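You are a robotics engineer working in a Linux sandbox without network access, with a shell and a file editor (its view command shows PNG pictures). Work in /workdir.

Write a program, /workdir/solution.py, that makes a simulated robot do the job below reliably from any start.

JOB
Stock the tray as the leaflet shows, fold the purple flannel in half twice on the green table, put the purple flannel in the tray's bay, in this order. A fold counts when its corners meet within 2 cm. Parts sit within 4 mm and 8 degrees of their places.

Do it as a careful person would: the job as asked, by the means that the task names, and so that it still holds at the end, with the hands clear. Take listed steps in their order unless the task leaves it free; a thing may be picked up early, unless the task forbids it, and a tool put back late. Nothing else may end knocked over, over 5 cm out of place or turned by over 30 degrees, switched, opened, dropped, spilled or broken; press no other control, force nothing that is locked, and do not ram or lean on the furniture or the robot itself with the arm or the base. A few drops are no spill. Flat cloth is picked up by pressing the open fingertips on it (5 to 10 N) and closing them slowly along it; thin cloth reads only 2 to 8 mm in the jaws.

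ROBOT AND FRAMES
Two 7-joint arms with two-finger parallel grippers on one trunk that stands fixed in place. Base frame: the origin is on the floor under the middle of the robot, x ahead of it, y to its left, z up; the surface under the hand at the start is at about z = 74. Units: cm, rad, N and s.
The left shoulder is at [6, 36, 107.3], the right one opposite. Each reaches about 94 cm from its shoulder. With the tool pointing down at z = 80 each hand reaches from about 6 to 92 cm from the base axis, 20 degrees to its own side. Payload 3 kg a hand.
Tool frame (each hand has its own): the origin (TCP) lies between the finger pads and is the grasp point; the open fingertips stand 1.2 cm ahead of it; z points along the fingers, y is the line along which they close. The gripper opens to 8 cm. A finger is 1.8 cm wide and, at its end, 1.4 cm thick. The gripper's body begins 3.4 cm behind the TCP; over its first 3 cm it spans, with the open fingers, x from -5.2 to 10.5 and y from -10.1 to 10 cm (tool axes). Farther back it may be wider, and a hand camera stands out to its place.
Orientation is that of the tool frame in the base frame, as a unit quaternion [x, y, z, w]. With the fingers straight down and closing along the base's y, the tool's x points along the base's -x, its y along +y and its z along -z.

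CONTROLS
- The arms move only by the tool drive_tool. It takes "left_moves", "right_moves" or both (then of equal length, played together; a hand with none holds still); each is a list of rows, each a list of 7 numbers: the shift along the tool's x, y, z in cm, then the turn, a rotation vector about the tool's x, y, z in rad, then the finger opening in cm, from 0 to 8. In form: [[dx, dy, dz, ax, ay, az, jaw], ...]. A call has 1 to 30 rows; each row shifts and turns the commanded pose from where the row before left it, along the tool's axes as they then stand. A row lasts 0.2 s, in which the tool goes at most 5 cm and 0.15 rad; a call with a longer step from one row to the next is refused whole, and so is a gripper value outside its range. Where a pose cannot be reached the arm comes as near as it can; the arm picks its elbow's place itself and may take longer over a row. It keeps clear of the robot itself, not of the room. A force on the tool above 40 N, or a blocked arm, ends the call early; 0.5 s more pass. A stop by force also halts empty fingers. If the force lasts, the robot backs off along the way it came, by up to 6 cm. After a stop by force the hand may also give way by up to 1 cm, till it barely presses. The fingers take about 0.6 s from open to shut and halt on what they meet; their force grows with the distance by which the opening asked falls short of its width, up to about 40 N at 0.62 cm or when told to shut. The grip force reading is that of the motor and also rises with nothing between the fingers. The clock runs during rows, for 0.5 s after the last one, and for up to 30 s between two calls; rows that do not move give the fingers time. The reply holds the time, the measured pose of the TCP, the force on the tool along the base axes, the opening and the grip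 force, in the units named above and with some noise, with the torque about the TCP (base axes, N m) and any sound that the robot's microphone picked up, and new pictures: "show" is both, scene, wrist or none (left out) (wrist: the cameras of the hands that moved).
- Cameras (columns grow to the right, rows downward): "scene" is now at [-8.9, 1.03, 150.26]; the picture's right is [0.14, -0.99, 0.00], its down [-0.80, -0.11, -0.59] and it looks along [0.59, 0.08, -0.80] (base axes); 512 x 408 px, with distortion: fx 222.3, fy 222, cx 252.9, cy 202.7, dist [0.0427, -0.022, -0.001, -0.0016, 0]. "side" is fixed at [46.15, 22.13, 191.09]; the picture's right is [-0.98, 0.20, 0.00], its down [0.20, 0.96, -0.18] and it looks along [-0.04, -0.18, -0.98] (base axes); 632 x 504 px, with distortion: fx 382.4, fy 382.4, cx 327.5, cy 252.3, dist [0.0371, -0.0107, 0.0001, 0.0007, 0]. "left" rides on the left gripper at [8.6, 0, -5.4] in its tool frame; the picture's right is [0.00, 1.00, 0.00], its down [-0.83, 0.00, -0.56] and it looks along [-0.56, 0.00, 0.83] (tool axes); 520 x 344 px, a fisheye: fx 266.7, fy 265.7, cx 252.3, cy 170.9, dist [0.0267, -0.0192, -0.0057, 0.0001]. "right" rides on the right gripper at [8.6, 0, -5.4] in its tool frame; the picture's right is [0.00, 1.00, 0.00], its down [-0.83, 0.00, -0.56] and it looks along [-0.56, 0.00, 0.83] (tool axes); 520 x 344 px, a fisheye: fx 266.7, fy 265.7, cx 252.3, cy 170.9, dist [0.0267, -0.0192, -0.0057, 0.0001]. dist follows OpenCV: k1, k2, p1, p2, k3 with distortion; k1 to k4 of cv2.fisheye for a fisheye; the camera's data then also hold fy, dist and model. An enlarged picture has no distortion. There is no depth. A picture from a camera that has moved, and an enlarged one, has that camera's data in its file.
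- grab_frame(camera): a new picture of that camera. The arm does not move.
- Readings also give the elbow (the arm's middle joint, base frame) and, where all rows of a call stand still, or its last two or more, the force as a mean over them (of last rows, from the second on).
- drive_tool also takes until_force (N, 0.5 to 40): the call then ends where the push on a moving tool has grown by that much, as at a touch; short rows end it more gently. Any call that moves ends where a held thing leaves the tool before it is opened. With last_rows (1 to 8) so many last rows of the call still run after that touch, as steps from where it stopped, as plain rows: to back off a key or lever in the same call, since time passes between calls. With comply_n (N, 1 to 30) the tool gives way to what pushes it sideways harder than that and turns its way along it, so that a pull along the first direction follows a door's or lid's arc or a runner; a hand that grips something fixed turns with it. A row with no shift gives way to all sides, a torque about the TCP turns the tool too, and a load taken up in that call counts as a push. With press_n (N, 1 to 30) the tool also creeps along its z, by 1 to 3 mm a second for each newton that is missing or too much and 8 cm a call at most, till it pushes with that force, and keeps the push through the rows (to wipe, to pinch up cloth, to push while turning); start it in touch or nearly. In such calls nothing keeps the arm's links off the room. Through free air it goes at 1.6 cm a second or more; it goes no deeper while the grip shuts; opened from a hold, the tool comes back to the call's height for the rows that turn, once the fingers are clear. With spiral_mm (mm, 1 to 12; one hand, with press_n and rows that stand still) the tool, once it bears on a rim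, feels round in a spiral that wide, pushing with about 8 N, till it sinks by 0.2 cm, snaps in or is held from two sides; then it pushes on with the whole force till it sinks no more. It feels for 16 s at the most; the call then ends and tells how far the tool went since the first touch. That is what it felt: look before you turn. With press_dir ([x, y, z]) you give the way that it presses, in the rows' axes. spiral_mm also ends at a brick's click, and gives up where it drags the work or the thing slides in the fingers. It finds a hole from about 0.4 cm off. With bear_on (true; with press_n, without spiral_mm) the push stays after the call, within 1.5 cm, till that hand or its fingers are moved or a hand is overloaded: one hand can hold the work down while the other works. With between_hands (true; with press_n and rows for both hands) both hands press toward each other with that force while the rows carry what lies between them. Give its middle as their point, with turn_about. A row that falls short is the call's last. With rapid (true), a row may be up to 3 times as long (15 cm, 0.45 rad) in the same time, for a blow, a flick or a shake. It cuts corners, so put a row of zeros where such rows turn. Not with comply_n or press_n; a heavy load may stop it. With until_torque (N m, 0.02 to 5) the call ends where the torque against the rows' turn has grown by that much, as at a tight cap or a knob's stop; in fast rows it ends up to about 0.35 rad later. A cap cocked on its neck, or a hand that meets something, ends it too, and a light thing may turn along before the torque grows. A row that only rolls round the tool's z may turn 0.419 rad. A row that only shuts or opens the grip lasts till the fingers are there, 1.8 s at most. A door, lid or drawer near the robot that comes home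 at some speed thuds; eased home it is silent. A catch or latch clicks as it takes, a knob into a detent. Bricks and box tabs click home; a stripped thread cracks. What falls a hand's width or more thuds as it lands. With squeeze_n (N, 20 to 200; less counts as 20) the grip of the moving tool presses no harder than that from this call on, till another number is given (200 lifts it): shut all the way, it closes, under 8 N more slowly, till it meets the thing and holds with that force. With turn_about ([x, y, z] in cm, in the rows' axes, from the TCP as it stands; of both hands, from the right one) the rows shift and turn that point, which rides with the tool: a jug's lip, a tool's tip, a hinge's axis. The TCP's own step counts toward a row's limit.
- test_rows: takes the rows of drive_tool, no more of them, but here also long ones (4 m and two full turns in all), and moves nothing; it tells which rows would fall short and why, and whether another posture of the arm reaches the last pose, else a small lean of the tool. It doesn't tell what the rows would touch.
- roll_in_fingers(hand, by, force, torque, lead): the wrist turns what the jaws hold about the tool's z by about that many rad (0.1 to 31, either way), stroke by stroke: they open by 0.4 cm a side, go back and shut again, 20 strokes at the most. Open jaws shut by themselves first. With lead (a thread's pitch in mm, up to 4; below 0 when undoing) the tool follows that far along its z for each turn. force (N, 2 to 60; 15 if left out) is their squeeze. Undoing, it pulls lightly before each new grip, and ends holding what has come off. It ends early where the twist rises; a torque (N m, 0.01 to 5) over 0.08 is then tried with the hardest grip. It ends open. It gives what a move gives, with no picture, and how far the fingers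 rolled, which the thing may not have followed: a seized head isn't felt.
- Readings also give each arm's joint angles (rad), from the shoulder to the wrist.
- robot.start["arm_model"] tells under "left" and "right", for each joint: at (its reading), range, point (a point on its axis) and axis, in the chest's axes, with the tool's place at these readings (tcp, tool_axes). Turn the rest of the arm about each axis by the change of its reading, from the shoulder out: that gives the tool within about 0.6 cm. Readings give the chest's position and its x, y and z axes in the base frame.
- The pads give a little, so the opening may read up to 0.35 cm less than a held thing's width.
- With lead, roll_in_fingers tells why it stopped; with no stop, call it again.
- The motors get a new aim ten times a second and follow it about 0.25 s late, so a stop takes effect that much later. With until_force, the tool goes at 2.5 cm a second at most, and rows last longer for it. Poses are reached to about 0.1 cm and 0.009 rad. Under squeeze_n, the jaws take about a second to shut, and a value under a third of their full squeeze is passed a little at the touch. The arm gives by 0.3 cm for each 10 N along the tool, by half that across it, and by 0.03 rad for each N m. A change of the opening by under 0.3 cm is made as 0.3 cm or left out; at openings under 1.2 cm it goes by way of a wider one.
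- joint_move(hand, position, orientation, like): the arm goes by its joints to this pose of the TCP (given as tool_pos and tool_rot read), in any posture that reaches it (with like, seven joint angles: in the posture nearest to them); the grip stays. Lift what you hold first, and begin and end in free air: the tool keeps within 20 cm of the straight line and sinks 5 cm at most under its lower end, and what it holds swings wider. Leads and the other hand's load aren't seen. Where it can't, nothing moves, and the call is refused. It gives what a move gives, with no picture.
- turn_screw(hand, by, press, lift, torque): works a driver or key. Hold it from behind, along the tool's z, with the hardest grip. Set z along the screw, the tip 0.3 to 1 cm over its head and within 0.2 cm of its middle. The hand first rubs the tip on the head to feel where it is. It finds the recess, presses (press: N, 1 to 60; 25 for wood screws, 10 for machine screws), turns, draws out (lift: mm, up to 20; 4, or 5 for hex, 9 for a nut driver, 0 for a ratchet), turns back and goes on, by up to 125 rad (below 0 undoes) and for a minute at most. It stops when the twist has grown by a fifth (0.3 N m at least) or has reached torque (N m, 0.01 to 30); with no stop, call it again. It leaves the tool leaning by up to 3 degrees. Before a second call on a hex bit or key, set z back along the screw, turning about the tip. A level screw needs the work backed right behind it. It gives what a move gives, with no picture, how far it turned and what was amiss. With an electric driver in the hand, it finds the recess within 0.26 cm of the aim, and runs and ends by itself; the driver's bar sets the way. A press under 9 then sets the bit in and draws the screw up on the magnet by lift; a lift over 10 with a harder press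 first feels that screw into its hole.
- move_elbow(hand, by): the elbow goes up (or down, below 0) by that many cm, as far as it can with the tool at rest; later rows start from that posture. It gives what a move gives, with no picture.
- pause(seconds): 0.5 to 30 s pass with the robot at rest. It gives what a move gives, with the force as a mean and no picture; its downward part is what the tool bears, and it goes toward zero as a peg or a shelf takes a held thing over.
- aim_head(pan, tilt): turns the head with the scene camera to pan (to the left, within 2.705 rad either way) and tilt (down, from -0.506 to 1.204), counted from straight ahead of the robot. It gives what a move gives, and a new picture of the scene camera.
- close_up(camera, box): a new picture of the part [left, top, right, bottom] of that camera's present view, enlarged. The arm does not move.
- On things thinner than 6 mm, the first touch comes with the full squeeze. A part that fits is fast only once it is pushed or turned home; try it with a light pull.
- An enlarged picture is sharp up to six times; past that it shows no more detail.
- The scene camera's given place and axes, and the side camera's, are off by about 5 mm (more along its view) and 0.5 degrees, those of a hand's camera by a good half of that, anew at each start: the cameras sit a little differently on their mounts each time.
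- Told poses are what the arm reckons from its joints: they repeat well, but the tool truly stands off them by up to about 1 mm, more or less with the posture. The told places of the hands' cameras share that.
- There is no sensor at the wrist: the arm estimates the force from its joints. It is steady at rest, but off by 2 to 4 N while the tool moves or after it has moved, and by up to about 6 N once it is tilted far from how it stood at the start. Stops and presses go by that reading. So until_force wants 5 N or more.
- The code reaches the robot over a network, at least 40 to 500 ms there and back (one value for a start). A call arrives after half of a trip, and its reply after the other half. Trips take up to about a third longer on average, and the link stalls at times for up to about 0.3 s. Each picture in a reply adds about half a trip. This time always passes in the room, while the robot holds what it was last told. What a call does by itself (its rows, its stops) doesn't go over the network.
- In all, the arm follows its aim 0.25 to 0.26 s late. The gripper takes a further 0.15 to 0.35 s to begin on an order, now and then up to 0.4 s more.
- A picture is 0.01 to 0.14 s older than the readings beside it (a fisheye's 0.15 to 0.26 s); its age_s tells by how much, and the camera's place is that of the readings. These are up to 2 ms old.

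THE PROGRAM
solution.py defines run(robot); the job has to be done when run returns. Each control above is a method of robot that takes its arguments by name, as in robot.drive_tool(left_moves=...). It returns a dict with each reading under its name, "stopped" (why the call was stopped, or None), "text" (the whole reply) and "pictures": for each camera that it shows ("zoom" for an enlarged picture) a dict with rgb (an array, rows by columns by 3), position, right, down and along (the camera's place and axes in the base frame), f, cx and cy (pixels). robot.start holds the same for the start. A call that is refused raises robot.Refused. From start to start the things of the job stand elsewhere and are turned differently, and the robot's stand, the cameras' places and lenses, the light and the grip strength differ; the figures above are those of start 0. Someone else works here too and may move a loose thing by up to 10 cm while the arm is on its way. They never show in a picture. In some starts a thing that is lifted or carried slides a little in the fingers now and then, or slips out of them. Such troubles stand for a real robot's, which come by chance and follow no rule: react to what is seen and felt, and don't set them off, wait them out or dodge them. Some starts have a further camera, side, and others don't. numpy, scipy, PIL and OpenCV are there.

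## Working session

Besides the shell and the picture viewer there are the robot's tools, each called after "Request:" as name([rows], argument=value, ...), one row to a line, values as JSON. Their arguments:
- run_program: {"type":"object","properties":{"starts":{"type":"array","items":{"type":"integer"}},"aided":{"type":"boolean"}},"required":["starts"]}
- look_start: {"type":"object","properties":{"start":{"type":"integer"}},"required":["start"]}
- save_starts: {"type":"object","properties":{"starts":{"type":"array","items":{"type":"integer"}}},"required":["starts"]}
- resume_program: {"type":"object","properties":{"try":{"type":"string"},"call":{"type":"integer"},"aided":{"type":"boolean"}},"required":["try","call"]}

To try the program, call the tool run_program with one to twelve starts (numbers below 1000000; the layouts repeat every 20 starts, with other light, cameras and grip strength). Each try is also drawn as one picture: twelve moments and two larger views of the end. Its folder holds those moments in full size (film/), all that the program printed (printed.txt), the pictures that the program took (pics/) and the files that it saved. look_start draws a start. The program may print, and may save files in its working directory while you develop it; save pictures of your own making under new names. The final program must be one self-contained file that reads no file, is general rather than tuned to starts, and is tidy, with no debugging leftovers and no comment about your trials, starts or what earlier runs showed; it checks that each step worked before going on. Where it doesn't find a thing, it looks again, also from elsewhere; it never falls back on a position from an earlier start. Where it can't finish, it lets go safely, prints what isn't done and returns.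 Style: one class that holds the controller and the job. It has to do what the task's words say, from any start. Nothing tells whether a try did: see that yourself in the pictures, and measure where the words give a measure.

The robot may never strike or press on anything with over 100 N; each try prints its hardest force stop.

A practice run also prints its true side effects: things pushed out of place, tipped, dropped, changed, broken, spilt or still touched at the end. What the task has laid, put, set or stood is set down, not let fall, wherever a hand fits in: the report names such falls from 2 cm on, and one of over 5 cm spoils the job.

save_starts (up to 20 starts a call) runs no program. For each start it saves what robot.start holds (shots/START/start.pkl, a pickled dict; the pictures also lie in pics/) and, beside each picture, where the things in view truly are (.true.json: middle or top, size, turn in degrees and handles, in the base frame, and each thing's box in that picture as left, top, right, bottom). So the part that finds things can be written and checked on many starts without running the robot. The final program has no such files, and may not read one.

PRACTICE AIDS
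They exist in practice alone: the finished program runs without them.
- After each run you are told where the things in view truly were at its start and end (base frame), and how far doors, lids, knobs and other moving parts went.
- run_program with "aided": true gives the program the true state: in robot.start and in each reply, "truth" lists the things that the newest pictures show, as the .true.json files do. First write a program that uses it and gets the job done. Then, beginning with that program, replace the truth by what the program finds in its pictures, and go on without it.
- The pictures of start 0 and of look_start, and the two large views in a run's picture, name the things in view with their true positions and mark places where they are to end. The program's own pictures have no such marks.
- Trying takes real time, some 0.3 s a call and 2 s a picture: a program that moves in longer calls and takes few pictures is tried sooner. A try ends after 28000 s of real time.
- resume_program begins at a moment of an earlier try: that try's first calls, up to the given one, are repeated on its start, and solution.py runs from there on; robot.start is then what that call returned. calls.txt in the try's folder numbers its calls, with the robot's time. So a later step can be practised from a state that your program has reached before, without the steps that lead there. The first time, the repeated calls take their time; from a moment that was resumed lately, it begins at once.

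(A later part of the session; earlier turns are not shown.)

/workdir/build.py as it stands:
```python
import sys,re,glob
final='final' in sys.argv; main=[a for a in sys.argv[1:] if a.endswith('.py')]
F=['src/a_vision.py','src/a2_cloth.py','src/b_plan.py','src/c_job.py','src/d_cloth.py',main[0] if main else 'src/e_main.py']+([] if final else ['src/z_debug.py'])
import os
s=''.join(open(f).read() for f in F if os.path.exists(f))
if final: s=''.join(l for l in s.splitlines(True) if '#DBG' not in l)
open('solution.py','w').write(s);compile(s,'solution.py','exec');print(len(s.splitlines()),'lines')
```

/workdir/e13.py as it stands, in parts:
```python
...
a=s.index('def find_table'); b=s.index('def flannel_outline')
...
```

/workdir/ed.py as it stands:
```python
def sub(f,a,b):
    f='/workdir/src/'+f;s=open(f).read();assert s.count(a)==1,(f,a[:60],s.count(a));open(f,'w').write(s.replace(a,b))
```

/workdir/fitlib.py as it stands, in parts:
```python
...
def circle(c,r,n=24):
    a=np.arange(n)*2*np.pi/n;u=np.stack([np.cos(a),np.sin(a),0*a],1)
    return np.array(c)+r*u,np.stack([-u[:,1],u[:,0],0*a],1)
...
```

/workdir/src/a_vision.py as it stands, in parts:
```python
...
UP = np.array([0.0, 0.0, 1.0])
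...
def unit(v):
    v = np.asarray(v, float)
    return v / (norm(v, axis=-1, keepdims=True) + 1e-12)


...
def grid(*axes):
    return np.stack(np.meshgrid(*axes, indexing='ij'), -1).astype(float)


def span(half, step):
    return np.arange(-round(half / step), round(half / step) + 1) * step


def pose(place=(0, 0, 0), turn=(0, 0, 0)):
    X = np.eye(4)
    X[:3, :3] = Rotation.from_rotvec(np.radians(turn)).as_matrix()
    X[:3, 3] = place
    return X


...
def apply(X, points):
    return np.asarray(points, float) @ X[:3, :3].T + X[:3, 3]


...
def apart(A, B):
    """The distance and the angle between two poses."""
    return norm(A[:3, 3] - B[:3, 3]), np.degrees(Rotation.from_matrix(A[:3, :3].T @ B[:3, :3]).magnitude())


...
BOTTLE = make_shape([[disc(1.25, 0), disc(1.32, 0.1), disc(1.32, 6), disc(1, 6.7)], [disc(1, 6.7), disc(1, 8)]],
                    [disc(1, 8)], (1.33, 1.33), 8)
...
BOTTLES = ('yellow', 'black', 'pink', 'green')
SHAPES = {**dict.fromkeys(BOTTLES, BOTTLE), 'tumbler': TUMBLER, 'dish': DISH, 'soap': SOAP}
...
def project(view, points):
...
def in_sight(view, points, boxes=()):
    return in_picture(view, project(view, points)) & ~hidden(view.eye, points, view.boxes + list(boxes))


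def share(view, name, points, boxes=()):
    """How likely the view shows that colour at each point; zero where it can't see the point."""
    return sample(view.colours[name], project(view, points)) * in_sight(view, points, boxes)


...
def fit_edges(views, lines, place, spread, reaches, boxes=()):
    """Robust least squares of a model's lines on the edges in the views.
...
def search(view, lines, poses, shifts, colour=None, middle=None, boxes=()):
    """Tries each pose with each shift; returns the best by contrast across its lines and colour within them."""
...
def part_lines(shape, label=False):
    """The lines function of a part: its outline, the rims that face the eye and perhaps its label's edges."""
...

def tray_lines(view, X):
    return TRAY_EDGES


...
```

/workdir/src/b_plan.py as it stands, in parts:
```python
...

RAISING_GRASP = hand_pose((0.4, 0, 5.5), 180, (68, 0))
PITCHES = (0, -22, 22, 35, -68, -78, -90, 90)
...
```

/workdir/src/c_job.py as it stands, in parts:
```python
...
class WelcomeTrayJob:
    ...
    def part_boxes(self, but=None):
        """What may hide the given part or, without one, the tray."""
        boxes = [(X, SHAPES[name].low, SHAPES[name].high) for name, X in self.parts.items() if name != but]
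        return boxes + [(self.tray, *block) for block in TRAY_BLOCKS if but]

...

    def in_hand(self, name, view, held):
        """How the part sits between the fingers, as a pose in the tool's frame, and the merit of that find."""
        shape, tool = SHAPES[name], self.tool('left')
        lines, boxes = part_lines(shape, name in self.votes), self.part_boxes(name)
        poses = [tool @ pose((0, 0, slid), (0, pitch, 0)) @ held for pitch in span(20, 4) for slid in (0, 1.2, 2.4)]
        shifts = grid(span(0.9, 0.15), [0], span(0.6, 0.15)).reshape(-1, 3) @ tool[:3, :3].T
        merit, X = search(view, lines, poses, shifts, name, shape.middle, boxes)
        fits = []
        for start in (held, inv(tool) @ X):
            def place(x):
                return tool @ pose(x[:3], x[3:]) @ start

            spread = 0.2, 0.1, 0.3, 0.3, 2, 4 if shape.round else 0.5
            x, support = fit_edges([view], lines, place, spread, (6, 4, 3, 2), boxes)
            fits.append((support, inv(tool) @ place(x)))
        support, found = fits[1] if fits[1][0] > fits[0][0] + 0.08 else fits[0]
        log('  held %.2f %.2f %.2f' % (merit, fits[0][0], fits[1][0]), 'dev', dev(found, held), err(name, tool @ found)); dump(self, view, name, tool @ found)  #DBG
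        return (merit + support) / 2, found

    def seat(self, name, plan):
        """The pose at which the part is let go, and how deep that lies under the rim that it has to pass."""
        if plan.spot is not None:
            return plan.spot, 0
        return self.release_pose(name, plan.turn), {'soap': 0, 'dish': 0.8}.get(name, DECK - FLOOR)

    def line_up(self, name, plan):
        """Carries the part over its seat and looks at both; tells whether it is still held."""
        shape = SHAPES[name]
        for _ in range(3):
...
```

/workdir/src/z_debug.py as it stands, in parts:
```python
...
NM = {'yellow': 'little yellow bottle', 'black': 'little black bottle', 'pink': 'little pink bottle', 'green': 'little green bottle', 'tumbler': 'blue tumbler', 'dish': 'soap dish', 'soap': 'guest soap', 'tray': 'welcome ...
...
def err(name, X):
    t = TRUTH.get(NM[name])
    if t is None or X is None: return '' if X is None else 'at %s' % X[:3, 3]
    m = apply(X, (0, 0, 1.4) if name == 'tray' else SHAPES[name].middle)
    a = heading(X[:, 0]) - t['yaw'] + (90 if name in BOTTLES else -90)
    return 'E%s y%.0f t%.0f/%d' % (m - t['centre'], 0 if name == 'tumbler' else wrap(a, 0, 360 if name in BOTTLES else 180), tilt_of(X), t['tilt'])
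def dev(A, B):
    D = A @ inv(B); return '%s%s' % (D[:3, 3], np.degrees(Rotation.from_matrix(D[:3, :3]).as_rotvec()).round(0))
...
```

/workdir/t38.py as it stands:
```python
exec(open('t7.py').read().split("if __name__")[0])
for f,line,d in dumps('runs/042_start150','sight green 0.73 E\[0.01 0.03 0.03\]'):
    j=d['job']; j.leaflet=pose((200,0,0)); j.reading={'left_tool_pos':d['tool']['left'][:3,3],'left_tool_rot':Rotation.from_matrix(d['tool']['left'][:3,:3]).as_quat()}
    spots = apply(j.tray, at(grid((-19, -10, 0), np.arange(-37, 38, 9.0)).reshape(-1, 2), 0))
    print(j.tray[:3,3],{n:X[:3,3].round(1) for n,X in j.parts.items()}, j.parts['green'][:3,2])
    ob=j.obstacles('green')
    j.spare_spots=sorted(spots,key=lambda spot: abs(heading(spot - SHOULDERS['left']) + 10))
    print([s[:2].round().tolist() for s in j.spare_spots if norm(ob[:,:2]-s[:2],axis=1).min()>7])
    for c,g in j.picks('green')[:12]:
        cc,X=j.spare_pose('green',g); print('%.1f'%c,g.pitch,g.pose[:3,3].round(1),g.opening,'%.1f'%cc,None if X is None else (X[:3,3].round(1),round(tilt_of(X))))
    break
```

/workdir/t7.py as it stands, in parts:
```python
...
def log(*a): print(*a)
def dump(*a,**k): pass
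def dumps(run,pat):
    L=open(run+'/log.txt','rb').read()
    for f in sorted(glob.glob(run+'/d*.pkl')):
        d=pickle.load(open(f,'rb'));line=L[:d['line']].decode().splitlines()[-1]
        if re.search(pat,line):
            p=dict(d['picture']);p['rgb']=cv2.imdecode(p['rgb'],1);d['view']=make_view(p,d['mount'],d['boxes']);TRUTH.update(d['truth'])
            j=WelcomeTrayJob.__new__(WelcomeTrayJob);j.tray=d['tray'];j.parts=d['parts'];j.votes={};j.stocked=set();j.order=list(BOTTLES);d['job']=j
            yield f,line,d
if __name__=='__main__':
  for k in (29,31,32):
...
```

```bash
cd /workdir; sed -i 's/RAISING_GRASP = hand_pose((0.4, 0, 5.5)/RAISING_GRASP = hand_pose((-0.4, 0, 5.5)/' src/b_plan.py; python3 build.py m_sq.py; python3 t38.py 2>&1 | sed -n 5,9p; cat > t41.py <<'E'
exec(open('t7.py').read().split("if __name__")[0])
import time
def spill(view,name,X,boxes):
    shape=SHAPES[name]; P=part_lines(shape)(view,X)[0]
    foot=P[P[:,2]<1.5]
    out=apply(X,foot+0.5*unit(foot-shape.middle)); seen=in_sight(view,out,boxes)
    return share(view,name,out,boxes).sum()/max(seen.sum(),3)
cases=[]
for run in sorted(glob.glob('runs/03[5-9]_start*')+glob.glob('runs/04*')):
    L=open(run+'/log.txt').read()
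    for m in re.finditer(r'held .* dev \[\s*(\S+)\s+(\S+)\s+([-\d.]+)\s*\]\[\s*(\S+)\s+(\S+)\s+(\S+)\] E\[\s*(\S+)\s+(\S+)\s+([-\d.]+)\s*\] y(\S+) t(\d+)/(\d+)',L):
        g=list(map(float,m.groups()))
        if abs(g[2])>0.7 or abs(g[4])>5 or max(map(abs,g[6:9]))>0.4 or abs(g[10]-g[11])>5: print(run[5:],m.group(0)[5:])
E
python3 t41.py | cut -c1-130
```

```text
2090 lines
2.0 -90 [-0.4  0.   5.3] 4.2 21.7 (array([54.6, -0.9, 75.3]), 90)
2.6 90 [-0.4  0.   5.3] 4.2 21.7 (array([54.6, -0.9, 75.3]), 90)
3.9 -68 [-0.4  0.   1.4] 3.2 21.8 (array([54.6, -0.9, 75.3]), 90)
4.0 -90 [-0.4  0.   1.3] 3.2 21.7 (array([54.6, -0.9, 75.3]), 90)
4.0 -90 [-0.4  0.   3.3] 3.2 21.7 (array([54.6, -0.9, 75.3]), 90)
035_start86 0.59 0.62 0.59 dev [ 0.19 -0.   -0.24][-0.  1. -0.] E[12.27 14.29  0.84] y19 t1/0
035_start86 0.56 0.63 0.64 dev [ 0.23 -0.03 -0.28][ 0.  1. -0.] E[12.32 14.3   0.88] y19 t1/0
035_start86 0.54 0.64 0.65 dev [ 0.16  0.04 -0.33][ 0.  2. -0.] E[12.36 14.29  0.88] y19 t2/0
035_start88 0.45 0.29 0.39 dev [-0.53 -0.09 -0.53][  2. -14.  12.] E[ 0.89 -0.11  0.63] y-12 t15/0
035_start90 0.64 0.33 0.32 dev [ 0.01 -0.02 -0.1 ][ 0. -1.  3.] E[ 0.68 -0.14  2.1 ] y-7 t1/8
035_start90 0.64 0.31 0.39 dev [ 0.14  0.06 -0.13][0. 1. 3.] E[ 0.84 -0.06  1.99] y-8 t1/15
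035_start90 0.66 0.36 0.52 dev [-0.77  0.08 -0.64][-0. 20.  0.] E[ 1.28 -0.35  2.4 ] y-3 t20/16
035_start90 0.64 0.43 0.65 dev [ 0.05 -0.02  0.54][ 0. 20. -2.] E[ 0.79 -0.36  0.91] y1 t20/13
035_start95 0.82 0.54 0.64 dev [-0.36 -0.04  0.45][ 0.  8. -0.] E[-0.03  0.03  0.18] y1 t8/1
035_start95 0.76 0.74 0.60 dev [-0.06  0.04  0.17][-0.  4.  0.] E[-0.31 -0.54 -0.2 ] y-0 t4/0
035_start96 0.86 0.28 0.64 dev [-0.77  0.11 -0.8 ][  0. -26.   1.] E[ 2.13 -0.6   0.7 ] y0 t26/0
040_start123 0.66 0.42 0.45 dev [-0.01  0.03  0.27][ 0. -0. -2.] E[ 0.09 -0.2   1.66] y-8 t0/10
040_start123 0.65 0.45 0.45 dev [-0.    0.02 -0.06][-0. -1. -4.] E[ 0.38 -0.35  1.58] y-1 t1/16
040_start123 0.07 0.07 0.11 dev [ 0.04 -0.04  0.11][ 0.  0. -0.] E[-9.37  3.55 -0.1 ] y9 t0/0
040_start128 0.28 0.10 0.34 dev [ 0.63 -0.05  1.47][  0. -20.  -1.] E[ 0.66 -5.64 -1.01] y-0 t20/0
040_start131 0.06 0.06 0.11 dev [-0.02  0.06 -0.02][-0.  0.  0.] E[ 5.63 -5.33 -0.11] y-1 t0/0
041_start125 0.88 0.73 0.70 dev [-0.36  0.19  0.32][-0.  0. -2.] E[-0.49 -0.05 -0.29] y-154 t104/102
041_start125 0.94 0.90 0.88 dev [-0.13 -0.07  0.15][-0. -0. -0.] E[-0.6  -0.03 -0.35] y-157 t105/102
041_start127 0.68 0.57 0.68 dev [-0.04 -0.06 -0.61][-0.  4.  2.] E[0.01 0.1  0.5 ] y-1 t4/0
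041_start127 0.12 0.11 0.18 dev [-0.1  -0.04 -0.17][ 0. -0.  0.] E[-2.63  5.09  0.07] y-1 t0/0
041_start133 0.76 0.94 0.46 dev [-0.07 -0.03  0.25][ 0.  2. -0.] E[-0.07 -0.04  0.52] y-170 t76/76
041_start133 0.68 0.41 0.58 dev [-0.23 -0.05 -0.59][ 0. 14. -1.] E[0.47 0.28 2.62] y-2 t14/1
041_start133 0.69 0.60 0.64 dev [ 0.14  0.01 -0.3 ][-0. -0.  2.] E[ 0.1  -0.04  2.98] y-3 t1/4
041_start133 0.67 0.70 0.69 dev [0.26 0.01 0.01][-0. -0. -1.] E[-0.04 -0.13  2.67] y-4 t0/3
041_start133 0.60 0.35 0.39 dev [-0.03  0.02  0.04][-0. -2. -1.] E[ 1.46 -0.62  1.4 ] y10 t2/36
041_start133 0.52 0.40 0.42 dev [-0.23 -0.    0.24][ 0. -1.  5.] E[ 1.86 -0.97  1.16] y4 t2/47
041_start133 0.81 0.83 0.86 dev [ 0.14  0.   -0.08][-0. -6. -0.] E[-0.08  0.08  0.33] y1 t6/9
041_start133 0.84 0.74 0.63 dev [ 0.05 -0.04  0.09][-0. -6. -0.] E[-0.15  0.07  0.41] y1 t6/12
042_start142 0.14 0.10 0.13 dev [-0.03 -0.   -0.01][ 0. -0. -0.] E[ 6.16  6.77 -0.07] y2 t1/0
042_start149 0.22 0.16 0.29 dev [-0.84 -0.02 -0.6 ][-0. -8.  0.] E[-6.52 -2.89  0.58] y0 t8/0
042_start150 0.70 0.43 0.66 dev [-0.34  0.11  1.87][  1. -16.   3.] E[0.48 0.61 0.13] y8 t16/5
042_start150 0.75 0.68 0.37 dev [-0.01  0.01 -0.02][ 0.  0. -1.] E[ 0.41  0.61 -0.11] y8 t0/15
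042_start150 0.75 0.66 0.58 dev [-0.06  0.02  0.06][ 0.  1. -1.] E[ 0.46  0.67 -0.12] y8 t1/16
042_start150 0.74 0.64 0.48 dev [-0.17 -0.    0.05][ 0.  2. -2.] E[ 0.59  0.78 -0.25] y9 t2/19
042_start153 0.63 0.42 0.59 dev [ 0.76 -0.03  0.57][  0. -13.   1.] E[ 0.29 -0.09  0.8 ] y3 t13/10
042_start153 0.66 0.61 0.62 dev [ 0.21 -0.   -0.19][ 0. -1. -0.] E[ 0.3  -0.15  0.92] y3 t1/21
042_start153 0.70 0.58 0.54 dev [-0.01  0.08 -0.04][ 0.  1. -3.] E[ 0.45 -0.25  0.85] y6 t1/27
042_start153 0.69 0.55 0.59 dev [-0.06  0.11 -0.03][-0.  1. -2.] E[ 0.66 -0.38  0.86] y10 t1/34
042_start153 0.75 0.38 0.52 dev [-0.02  0.1   1.69][  0. -23.   0.] E[1.19 0.85 0.47] y-177 t23/6
042_start153 0.97 0.77 0.62 dev [ 0.53 -0.02 -0.19][-0.  2. -1.] E[0.03 0.22 0.53] y25 t2/5
042_start153 0.97 0.80 0.63 dev [ 0.03  0.01 -0.  ][-0.  0.  0.] E[-0.05  0.26  0.54] y26 t0/7
```

```bash
cd /workdir; cat > t42.py <<'E'
exec(open('t7.py').read().split("if __name__")[0])
out=[];cases=[]
def true_pose(name):
    t=TRUTH[NM[name]]; return t
for run,pat in (('035_start88','held 0.45 0.29'),('035_start90','held 0.64 0.33|held 0.66 0.36'),('035_start96','held 0.86 0.28'),('040_start123','held 0.66 0.42|held 0.65 0.45'),('041_start133','held 0.68 0.41|held 0.69 0.60|held 0.60 0.35'),('042_start153','held 0.63 0.42|held 0.66 0.61|held 0.75 0.38')):
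    for f,line,d in dumps('runs/'+run,pat):
        v=d['view'];im=v.rgb.copy();name=d['name']
        P=apply(d['X'],part_lines(SHAPES[name])(v,d['X'])[0])
        im=cv2.resize(im,None,fx=1.6,fy=1.6,interpolation=cv2.INTER_CUBIC)
        for q in project(v,P): cv2.circle(im,tuple(int(t) for t in (q+.5)*1.6),1,(255,0,0),-1)
        im=im[130:,280:540].copy();cv2.putText(im,run[4:]+f[-7:-4],(5,20),0,.6,(255,255,0),2);out.append(im)
        if len(out)==1: print(TRUTH[NM[name]])
while len(out)%6: out.append(out[0]*0)
cv2.imwrite('v/a.png',np.vstack([np.hstack(out[i:i+6]) for i in range(0,len(out),6)])[...,::-1])
E
python3 t42.py
```

```text
{'name': 'little black bottle', 'centre': [57.8, 32.2, 78.6], 'size': [2.7, 2.7, 8.0], 'yaw': -51.0, 'tilt': 0, 'foot_top_z': [74.6, 82.6]}
```

View /workdir/v/a.png

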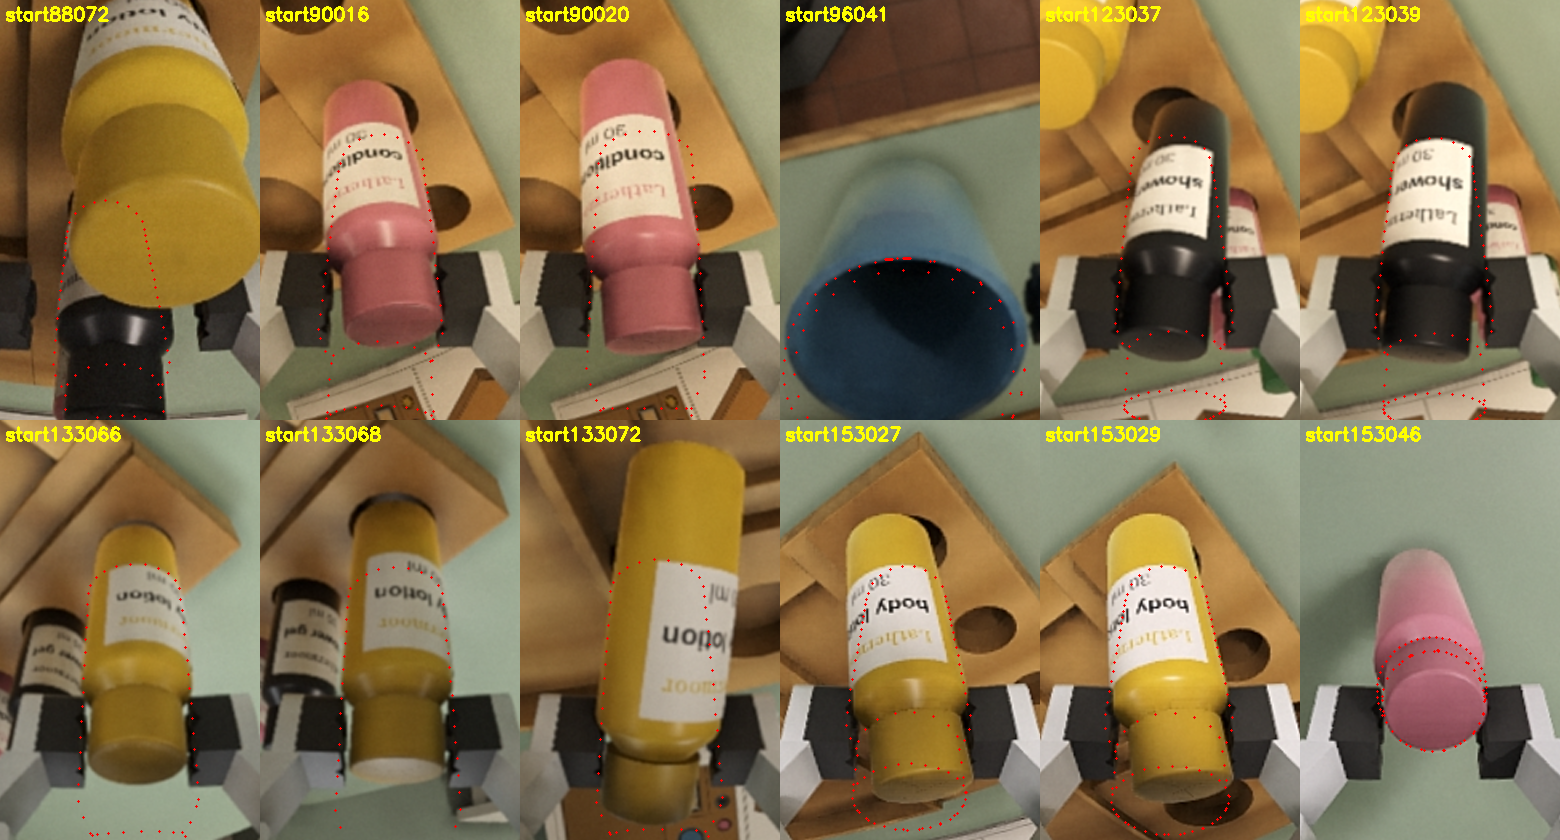

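```bash
cd /workdir; cat > e15.py <<'E'
s=open('src/c_job.py').read()
a=s.index('    def in_hand('); b=s.index('    def seat(')
s=s[:a]+'''    def in_hand(self, name, view, held):
        """How the part sits between the fingers, as a pose in the tool's frame, and the merit of that find."""
        shape, tool = SHAPES[name], self.tool('left')
        lines, boxes = part_lines(shape, name in self.votes), self.part_boxes(name)
        shifts = grid(span(0.9, 0.15), [0], span(0.6, 0.15)).reshape(-1, 3) @ tool[:3, :3].T

        def fit(start, cant):
            def place(x):
                return tool @ pose(x[:3], x[3:]) @ start

            spread = 0.2, 0.1, 0.3, cant, 2, 4 if shape.round else 0.5
            x, support = fit_edges([view], lines, place, spread, (6, 4, 3, 2), boxes)
            return support - 0.5 * overrun(view, name, place(x), boxes), inv(tool) @ place(x)

        merit, (support, found) = 0, fit(held, 0.3)
        best = support + 0.08
        slides = [(slid, cant) for slid in (1.2, 2.4) for cant in ((-7, 0, 7) if name in BOTTLES else (0,))]
        for slid, cant in [(0, 0)] + slides * int(support < 0.75):
            poses = [tool @ pose((0, 0, slid), (cant, pitch, 0)) @ held for pitch in span(24, 4)]
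            likeness, X = search(view, lines, poses, shifts, name, shape.middle, boxes)
            merit, (score, X) = max(merit, likeness), fit(inv(tool) @ X, 2 if name in BOTTLES and support < 0.65 else 0.3)
            if score > best:
                best, found = score, X
        support = max(support, best - 0.04)
        log('  held %.2f %.2f' % (merit, support), 'dev', dev(found, held), err(name, tool @ found)); dump(self, view, name, tool @ found, held=held, label=name in self.votes)  #DBG
        return (merit + support) / 2, found

'''+s[b:]
open('src/c_job.py','w').write(s)
from ed import sub
sub('a_vision.py','''def tray_lines(''','''def overrun(view, name, X, boxes):
    """The share of a bottle's foot, if it were at X, beyond which the bottle's colour goes on."""
    points = part_lines(BOTTLE)(view, X)[0]
    beyond = apply(X, points[points[:, 2] < 0.3] - 0.8 * UP)
    return share(view, name, beyond, boxes).mean() if name in BOTTLES and len(beyond) else 0.0


def tray_lines(''')
E
python3 e15.py; python3 build.py m_sq.py; cat > t43.py <<'E'
exec(open('t7.py').read().split("if __name__")[0])
import time
out=[]
def undev(line,found):
    m=re.search(r'dev \[\s*(\S+)\s+(\S+)\s+([-\d.]+)\s*\]\[\s*(\S+)\s+(\S+)\s+(\S+)\]',line);g=list(map(float,m.groups()))
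    return inv(pose(g[:3],g[3:]))@found
def prep(d,line):
    j=d['job'];T=d['tool']['left'];j.reading={'left_tool_pos':T[:3,3],'left_tool_rot':Rotation.from_matrix(T[:3,:3]).as_quat()}
    return j,T,undev(line,inv(T)@d['X'])
if __name__=='__main__':
  for run,pat in (('035_start90','held 0.64 0.33|held 0.66 0.36'),('042_start150','held 0.70 0.43|held 0.75 0.68 0.37'),('035_start96','held 0.86 0.28'),('040_start123','held 0.66 0.42|held 0.65 0.45'),('041_start133','held 0.68 0.41|held 0.69 0.60'),('042_start153','held 0.63 0.42|held 0.66 0.61|held 0.75 0.38')):
    for f,line,d in dumps('runs/'+run,pat):
        v=d['view'];im=v.rgb.copy();name=d['name'];j,T,held=prep(d,line)
        if name in BOTTLES and '0.75 0.38' not in line: j.votes={name:1}
        t=time.time();print(run[4:],end='');m,X=j.in_hand(name,v,held);X=T@X;print('   %.1fs'%(time.time()-t))
        P=apply(X,part_lines(SHAPES[name],name in j.votes)(v,X)[0])
        im=cv2.resize(im,None,fx=1.6,fy=1.6,interpolation=cv2.INTER_CUBIC)
        for q in project(v,P): cv2.circle(im,tuple(int(t) for t in (q+.5)*1.6),1,(255,0,0),-1)
        im=im[130:,280:540].copy();cv2.putText(im,run[4:]+f[-7:-4],(5,20),0,.6,(255,255,0),2);out.append(im)
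  while len(out)%6: out.append(out[0]*0)
  cv2.imwrite('v/a.png',np.vstack([np.hstack(out[i:i+6]) for i in range(0,len(out),6)])[...,::-1])
E
python3 t43.py | paste - -
```

```text
2105 lines
start90  held 0.68 0.67 dev [ 0.46 -0.06  1.93][ 7.  4. -4.] E[ 0.1  -0.03  0.07] y0 t8/8	   0.5s
start90  held 0.67 0.69 dev [ 0.58 -0.08  1.73][ 6. 16. -2.] E[ 0.04 -0.03  0.  ] y-1 t16/16	   0.5s
start150  held 0.73 0.55 dev [-0.19  0.13  1.62][ -0. -23.   0.] E[0.44 0.66 0.43] y10 t22/5	   0.5s
start150  held 0.79 0.63 dev [-0.66 -0.03  1.59][ -8. -29.  -1.] E[ 1.68  1.89 -1.48] y2 t30/15	   0.6s
start96  held 0.85 0.45 dev [-0.77  0.06 -0.78][  1. -26.   3.] E[ 2.08 -0.72  0.68] y0 t26/0	   0.2s
start123  held 0.74 0.82 dev [0.04 0.07 1.87][-7.  5. -9.] E[0.02 0.04 0.08] y-1 t8/10	   0.5s
start123  held 0.76 0.76 dev [-0.2   0.01  1.65][-5. 17. -4.] E[ 0.19 -0.1  -0.05] y1 t18/16	   0.5s
start133  held 0.75 0.75 dev [ 0.52 -0.05  2.02][-1.  0. -2.] E[ 0.13  0.01 -0.03] y-1 t1/1	   0.5s
start133  held 0.75 0.69 dev [0.87 0.03 2.58][-1. -3. -1.] E[0.07 0.01 0.01] y-0 t3/4	   0.4s
start153  held 0.72 0.69 dev [ 0.54 -0.02  1.38][7. 8. 3.] E[-0.01 -0.04 -0.02] y1 t11/10	   0.5s
start153  held 0.74 0.66 dev [-0.26  0.08  1.09][ 7. 20.  0.] E[-0.06 -0.   -0.01] y6 t21/21	   0.5s
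start153  held 0.80 0.80 dev [ 0.96 -0.01  2.17][2. 4. 3.] E[-0.18 -0.14  0.29] y-179 t5/6	   0.4s
```

View /workdir/v/a.png

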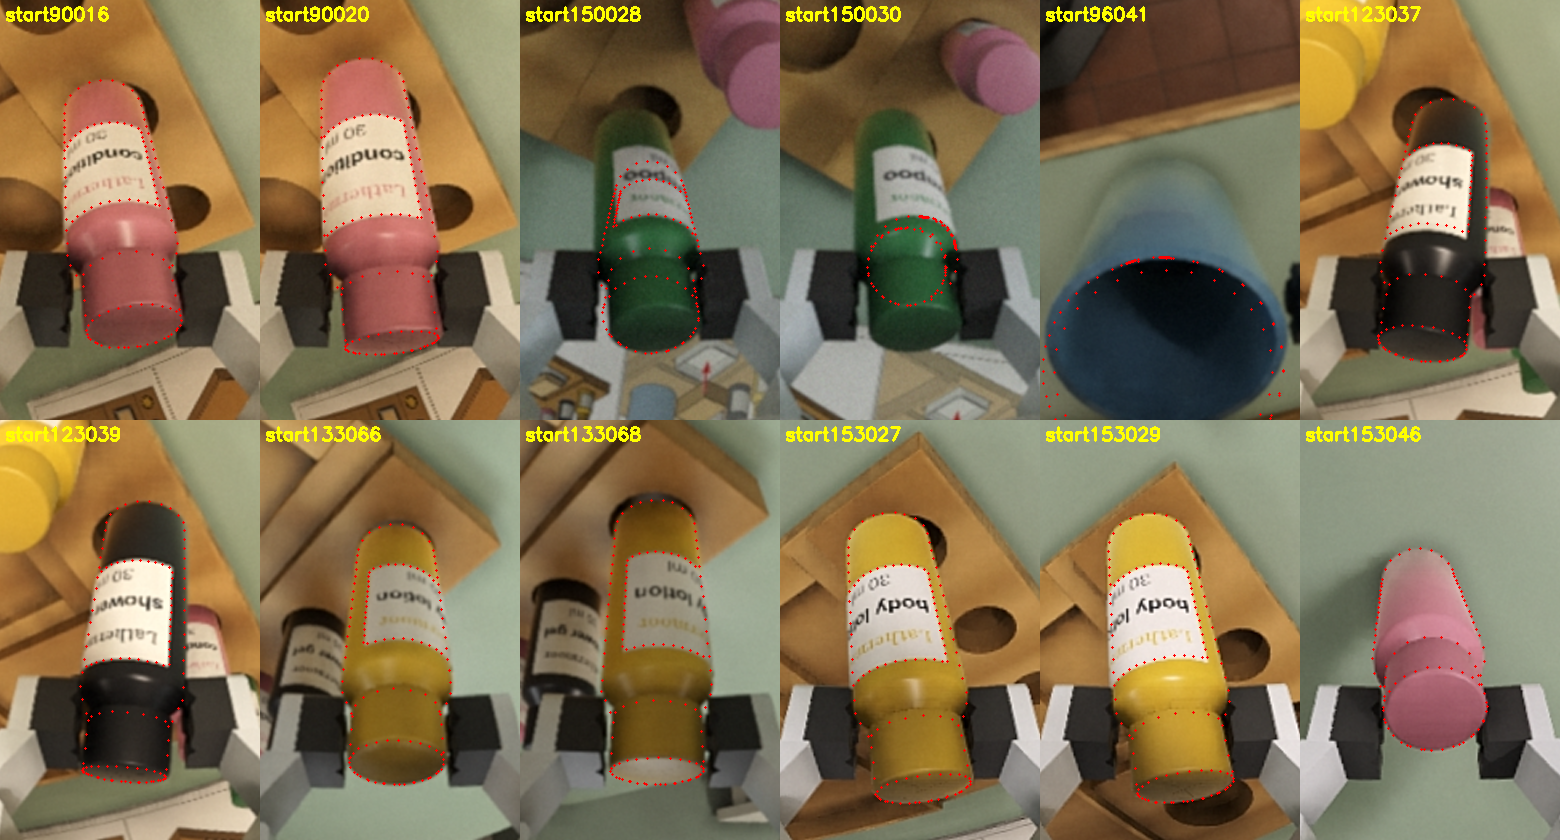

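```bash
cd /workdir; cat > e16.py <<'E'
from ed import sub
sub('c_job.py','''        for slid, cant in [(0, 0)] + slides * int(support < 0.75):
            poses = [tool @ pose((0, 0, slid), (cant, pitch, 0)) @ held for pitch in span(24, 4)]
            likeness, X = search(view, lines, poses, shifts, name, shape.middle, boxes)
            merit, (score, X) = max(merit, likeness), fit(inv(tool) @ X, 2 if name in BOTTLES and support < 0.65 else 0.3)
            if score > best:
                best, found = score, X
''','''        for (slid, cant), pitch in itertools.product([(0, 0)] + slides * int(support < 0.75), (0, -18, 18)):
            poses = [tool @ pose((0, 0, slid), (cant, pitch + more, 0)) @ held for more in span(6, 3)]
            likeness, X = search(view, lines, poses, shifts, name, shape.middle, boxes)
            score, X = fit(inv(tool) @ X, 2 if name in BOTTLES and support < 0.65 else 0.3)
            merit, score = max(merit, likeness), score - apart(X, held)[1] / 150
            if score > best:
                best, found = score, X
''')
sub('c_job.py','best = support + 0.08','best = support + 0.05')
sub('c_job.py','support = max(support, best - 0.04)','support = max(support, best - 0.03)')
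E
python3 e16.py; python3 build.py m_sq.py; python3 t43.py | paste - -; cat > t44.py <<'E'
exec(open('t43.py').read().split("if __name__=='__main__':\n  for run")[0])
import io,contextlib
n=0;R=[]
for run in sorted(glob.glob('runs/042_start*')+glob.glob('runs/041_start13*'))[int(sys.argv[1])::2]:
    for f,line,d in dumps(run,'^  held'):
        name=d['name'];j,T,held=prep(d,line)
        if name in BOTTLES and re.search(r' y-?\d t\d/',line): j.votes={name:1}
        b=io.StringIO()
        with contextlib.redirect_stdout(b): m,X=j.in_hand(name,d['view'],held)
        t=TRUTH[NM[name]];e=lambda X:norm(apply(X,SHAPES[name].middle)-t['centre'])
        a,c=e(d['X']),e(T@X);R.append((a,c))
        if a<3 and (c>a+0.1 or c>0.45 or m<0.55): print(run[5:],name,'%.2f->%.2f m%.2f'%(a,c,m),b.getvalue().strip())
R=np.array(R);R=R[R[:,0]<3];print(len(R),np.median(R,0),np.percentile(R,90,axis=0))
E
python3 t44.py 0 > /tmp/a0 & python3 t44.py 1 > /tmp/a1; wait; cat /tmp/a0 /tmp/a1
```

```text
2106 lines
start90  held 0.68 0.64 dev [ 0.49 -0.05  1.91][ 7.  4. -5.] E[ 0.08 -0.02  0.1 ] y1 t8/8	   0.7s
start90  held 0.67 0.55 dev [ 0.59 -0.08  1.73][ 6. 15. -2.] E[ 0.04 -0.02  0.01] y-1 t16/16	   0.7s
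start150  held 0.74 0.70 dev [-0.11 -0.02  2.01][ 5. -1. 12.] E[ 0.09  0.13 -0.05] y0 t5/5	   0.7s
start150  held 0.79 0.64 dev [-0.3  -0.03  0.12][ 2. 15.  9.] E[ 0.04  0.1  -0.17] y-2 t16/15	   0.8s
start96  held 0.85 0.40 dev [-0.57  0.05  0.25][-0. -6. -2.] E[ 0.75 -0.27 -0.43] y0 t6/0	   0.3s
start123  held 0.74 0.71 dev [-0.02  0.08  1.9 ][ -7.   5. -10.] E[0.06 0.03 0.04] y-1 t8/10	   0.8s
start123  held 0.76 0.62 dev [-0.21  0.01  1.65][-5. 17. -4.] E[ 0.2  -0.1  -0.06] y0 t18/16	   0.8s
start133  held 0.75 0.76 dev [ 0.51 -0.05  2.02][-1.  0. -2.] E[ 0.14  0.01 -0.03] y-1 t1/1	   0.7s
start133  held 0.74 0.67 dev [0.87 0.03 2.58][-1. -3. -1.] E[0.08 0.01 0.01] y-0 t3/4	   0.7s
start153  held 0.72 0.62 dev [ 0.54 -0.02  1.38][7. 8. 3.] E[-0.01 -0.04 -0.02] y1 t11/10	   0.7s
start153  held 0.75 0.54 dev [-0.27  0.08  1.1 ][ 7. 20.  0.] E[-0.05 -0.01 -0.02] y6 t21/21	   0.7s
start153  held 0.80 0.84 dev [ 0.92 -0.01  2.21][ 5.  4. -4.] E[-0.17 -0.13  0.24] y-171 t5/6	   0.6s
041_start133 yellow 0.12->0.28 m0.71 held 0.67 0.75 dev [ 0.07 -0.02 -0.33][-0. -0. -1.] E[ 0.04 -0.16  0.23] y1 t0/0
041_start133 yellow 0.53->0.53 m0.84 held 0.71 0.96 dev [-0.07 -0.03  0.25][ 0.  2. -0.] E[-0.07 -0.04  0.52] y-170 t76/76
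041_start133 yellow 2.11->2.33 m0.38 held 0.64 0.13 dev [-0.33  0.07  1.98][ 5. -5.  1.] E[ 2.19 -0.66 -0.44] y7 t5/36
041_start133 yellow 2.40->2.91 m0.26 held 0.55 -0.02 dev [-0.8   0.04  0.54][ 1. -2.  3.] E[ 2.46 -1.18  1.  ] y6 t3/47
041_start139 pink 0.51->0.52 m0.80 held 0.70 0.89 dev [ 0.37  0.01 -0.43][ 0. -1.  2.] E[0.06 0.34 0.38] y-3 t2/0
042_start143 pink 0.10->0.23 m0.70 held 0.68 0.72 dev [ 0.05 -0.04 -0.3 ][-0.  0. -1.] E[ 0.04 -0.05  0.22] y-1 t0/0
042_start145 yellow 0.30->0.68 m0.74 held 0.82 0.65 dev [-0.77  0.03 -0.2 ][ 0. 11. -0.] E[ 0.65 -0.2   0.06] y149 t11/0
042_start145 green 0.12->0.23 m0.74 held 0.78 0.70 dev [-0.09  0.    0.18][-0. -1.  0.] E[ 0.07 -0.17 -0.15] y2 t1/1
042_start147 yellow 0.10->0.56 m0.69 held 0.66 0.73 dev [-0.01  0.02 -0.66][ 0.  4. -1.] E[0.06 0.07 0.55] y-1 t4/0
042_start153 pink 0.23->0.82 m0.80 held 0.82 0.77 dev [0.3  0.1  0.31][-1. 13. -1.] E[ 0.15  0.06 -0.8 ] y-1 t77/90
042_start153 pink 0.58->0.87 m0.83 held 0.97 0.70 dev [ 0.1  -0.04  0.56][ 0.  7. -0.] E[ 0.    0.87 -0.11] y25 t7/5
042_start153 pink 0.60->0.61 m0.88 held 0.95 0.80 dev [ 0.03  0.01 -0.  ][-0.  0. -0.] E[-0.05  0.26  0.54] y26 t0/7
186 [0.2 0.2] [0.41 0.35]
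041_start138 yellow 0.10->0.22 m0.80 held 0.87 0.72 dev [ 0.2  -0.03 -0.01][-0. -0. -1.] E[-0.05  0.01  0.21] y86 t1/0
042_start144 yellow 0.27->0.74 m0.64 held 0.69 0.60 dev [-0.61  0.07  0.43][ 1.  4. -1.] E[ 0.52 -0.3  -0.43] y0 t4/0
042_start150 green 1.01->1.01 m0.59 held 0.76 0.43 dev [-0.18 -0.    0.05][ 0.  2. -2.] E[ 0.59  0.78 -0.26] y9 t2/19
143 [0.19 0.19] [0.31 0.31]
```

```bash
cd /workdir; cat > e17.py <<'E'
from ed import sub
sub('c_job.py','''            merit, score = max(merit, likeness), score - apart(X, held)[1] / 150
''','''            merit, score = max(merit, likeness), score - min(apart(X @ inv(held), np.eye(4)) @ np.array([0.13, 0.01]), 0.22)
''')
sub('c_job.py','support = max(support, best - 0.03)','support = max(support, best - 0.01)')
E
python3 e17.py; python3 build.py m_sq.py; python3 t43.py | paste - -; python3 t44.py 0 > /tmp/a0 & python3 t44.py 1 > /tmp/a1; wait; cat /tmp/a0 /tmp/a1
```

```text
2106 lines
start90  held 0.68 0.50 dev [ 0.49 -0.05  1.91][ 7.  4. -5.] E[ 0.08 -0.02  0.1 ] y1 t8/8	   0.7s
start90  held 0.67 0.46 dev [ 0.59 -0.08  1.73][ 6. 15. -2.] E[ 0.04 -0.02  0.01] y-1 t16/16	   0.7s
start150  held 0.74 0.59 dev [-0.11 -0.02  2.01][ 5. -1. 12.] E[ 0.09  0.13 -0.05] y0 t5/5	   0.6s
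start150  held 0.79 0.56 dev [-0.3  -0.03  0.12][ 2. 15.  9.] E[ 0.04  0.1  -0.17] y-2 t16/15	   0.7s
start96  held 0.85 0.33 dev [ 0.07  0.04 -0.18][-0.  1. -4.] E[ 0.04 -0.1   0.19] y0 t2/0	   0.2s
start123  held 0.74 0.60 dev [-0.02  0.08  1.9 ][ -7.   5. -10.] E[0.06 0.03 0.04] y-1 t8/10	   0.6s
start123  held 0.76 0.54 dev [-0.21  0.01  1.65][-5. 17. -4.] E[ 0.2  -0.1  -0.06] y0 t18/16	   0.6s
start133  held 0.75 0.57 dev [ 0.51 -0.05  2.02][-1.  0. -2.] E[ 0.14  0.01 -0.03] y-1 t1/1	   0.7s
start133  held 0.74 0.49 dev [0.87 0.03 2.58][-1. -3. -1.] E[0.08 0.01 0.01] y-0 t3/4	   0.6s
start153  held 0.72 0.50 dev [ 0.54 -0.02  1.38][7. 8. 3.] E[-0.01 -0.04 -0.02] y1 t11/10	   0.7s
start153  held 0.75 0.48 dev [-0.27  0.08  1.1 ][ 7. 20.  0.] E[-0.05 -0.01 -0.02] y6 t21/21	   0.7s
start153  held 0.80 0.69 dev [ 0.92 -0.01  2.21][ 5.  4. -4.] E[-0.17 -0.13  0.24] y-171 t5/6	   0.6s
041_start133 yellow 0.53->0.53 m0.85 held 0.71 0.98 dev [-0.07 -0.03  0.25][ 0.  2. -0.] E[-0.07 -0.04  0.52] y-170 t76/76
041_start133 yellow 2.11->2.19 m0.34 held 0.64 0.03 dev [-0.02  0.01 -0.12][-0. -0.  3.] E[ 1.4  -0.6   1.57] y7 t3/36
041_start133 yellow 2.40->2.42 m0.26 held 0.55 -0.02 dev [-0.24  0.01  0.23][ 0. -1.  5.] E[ 1.88 -0.97  1.17] y5 t2/47
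041_start139 pink 0.51->0.52 m0.81 held 0.70 0.91 dev [ 0.37  0.01 -0.43][ 0. -1.  2.] E[0.06 0.34 0.38] y-3 t2/0
042_start145 green 0.12->0.23 m0.75 held 0.78 0.72 dev [-0.09  0.    0.18][-0. -1.  0.] E[ 0.07 -0.17 -0.15] y2 t1/1
042_start153 pink 0.23->0.82 m0.76 held 0.82 0.69 dev [0.3  0.1  0.31][-1. 13. -1.] E[ 0.15  0.06 -0.8 ] y-1 t77/90
042_start153 pink 0.58->0.64 m0.84 held 0.97 0.71 dev [ 0.57 -0.03 -0.2 ][-0.  3. -1.] E[0.02 0.25 0.58] y25 t3/5
042_start153 pink 0.60->0.61 m0.89 held 0.95 0.82 dev [ 0.03  0.01 -0.  ][-0.  0. -0.] E[-0.05  0.26  0.54] y26 t0/7
186 [0.2  0.19] [0.41 0.35]
041_start138 yellow 0.10->0.22 m0.81 held 0.87 0.74 dev [ 0.2  -0.03 -0.01][-0. -0. -1.] E[-0.05  0.01  0.21] y86 t1/0
042_start150 green 1.01->1.01 m0.60 held 0.76 0.45 dev [-0.18 -0.    0.05][ 0.  2. -2.] E[ 0.59  0.78 -0.26] y9 t2/19
143 [0.19 0.19] [0.31 0.3 ]
```

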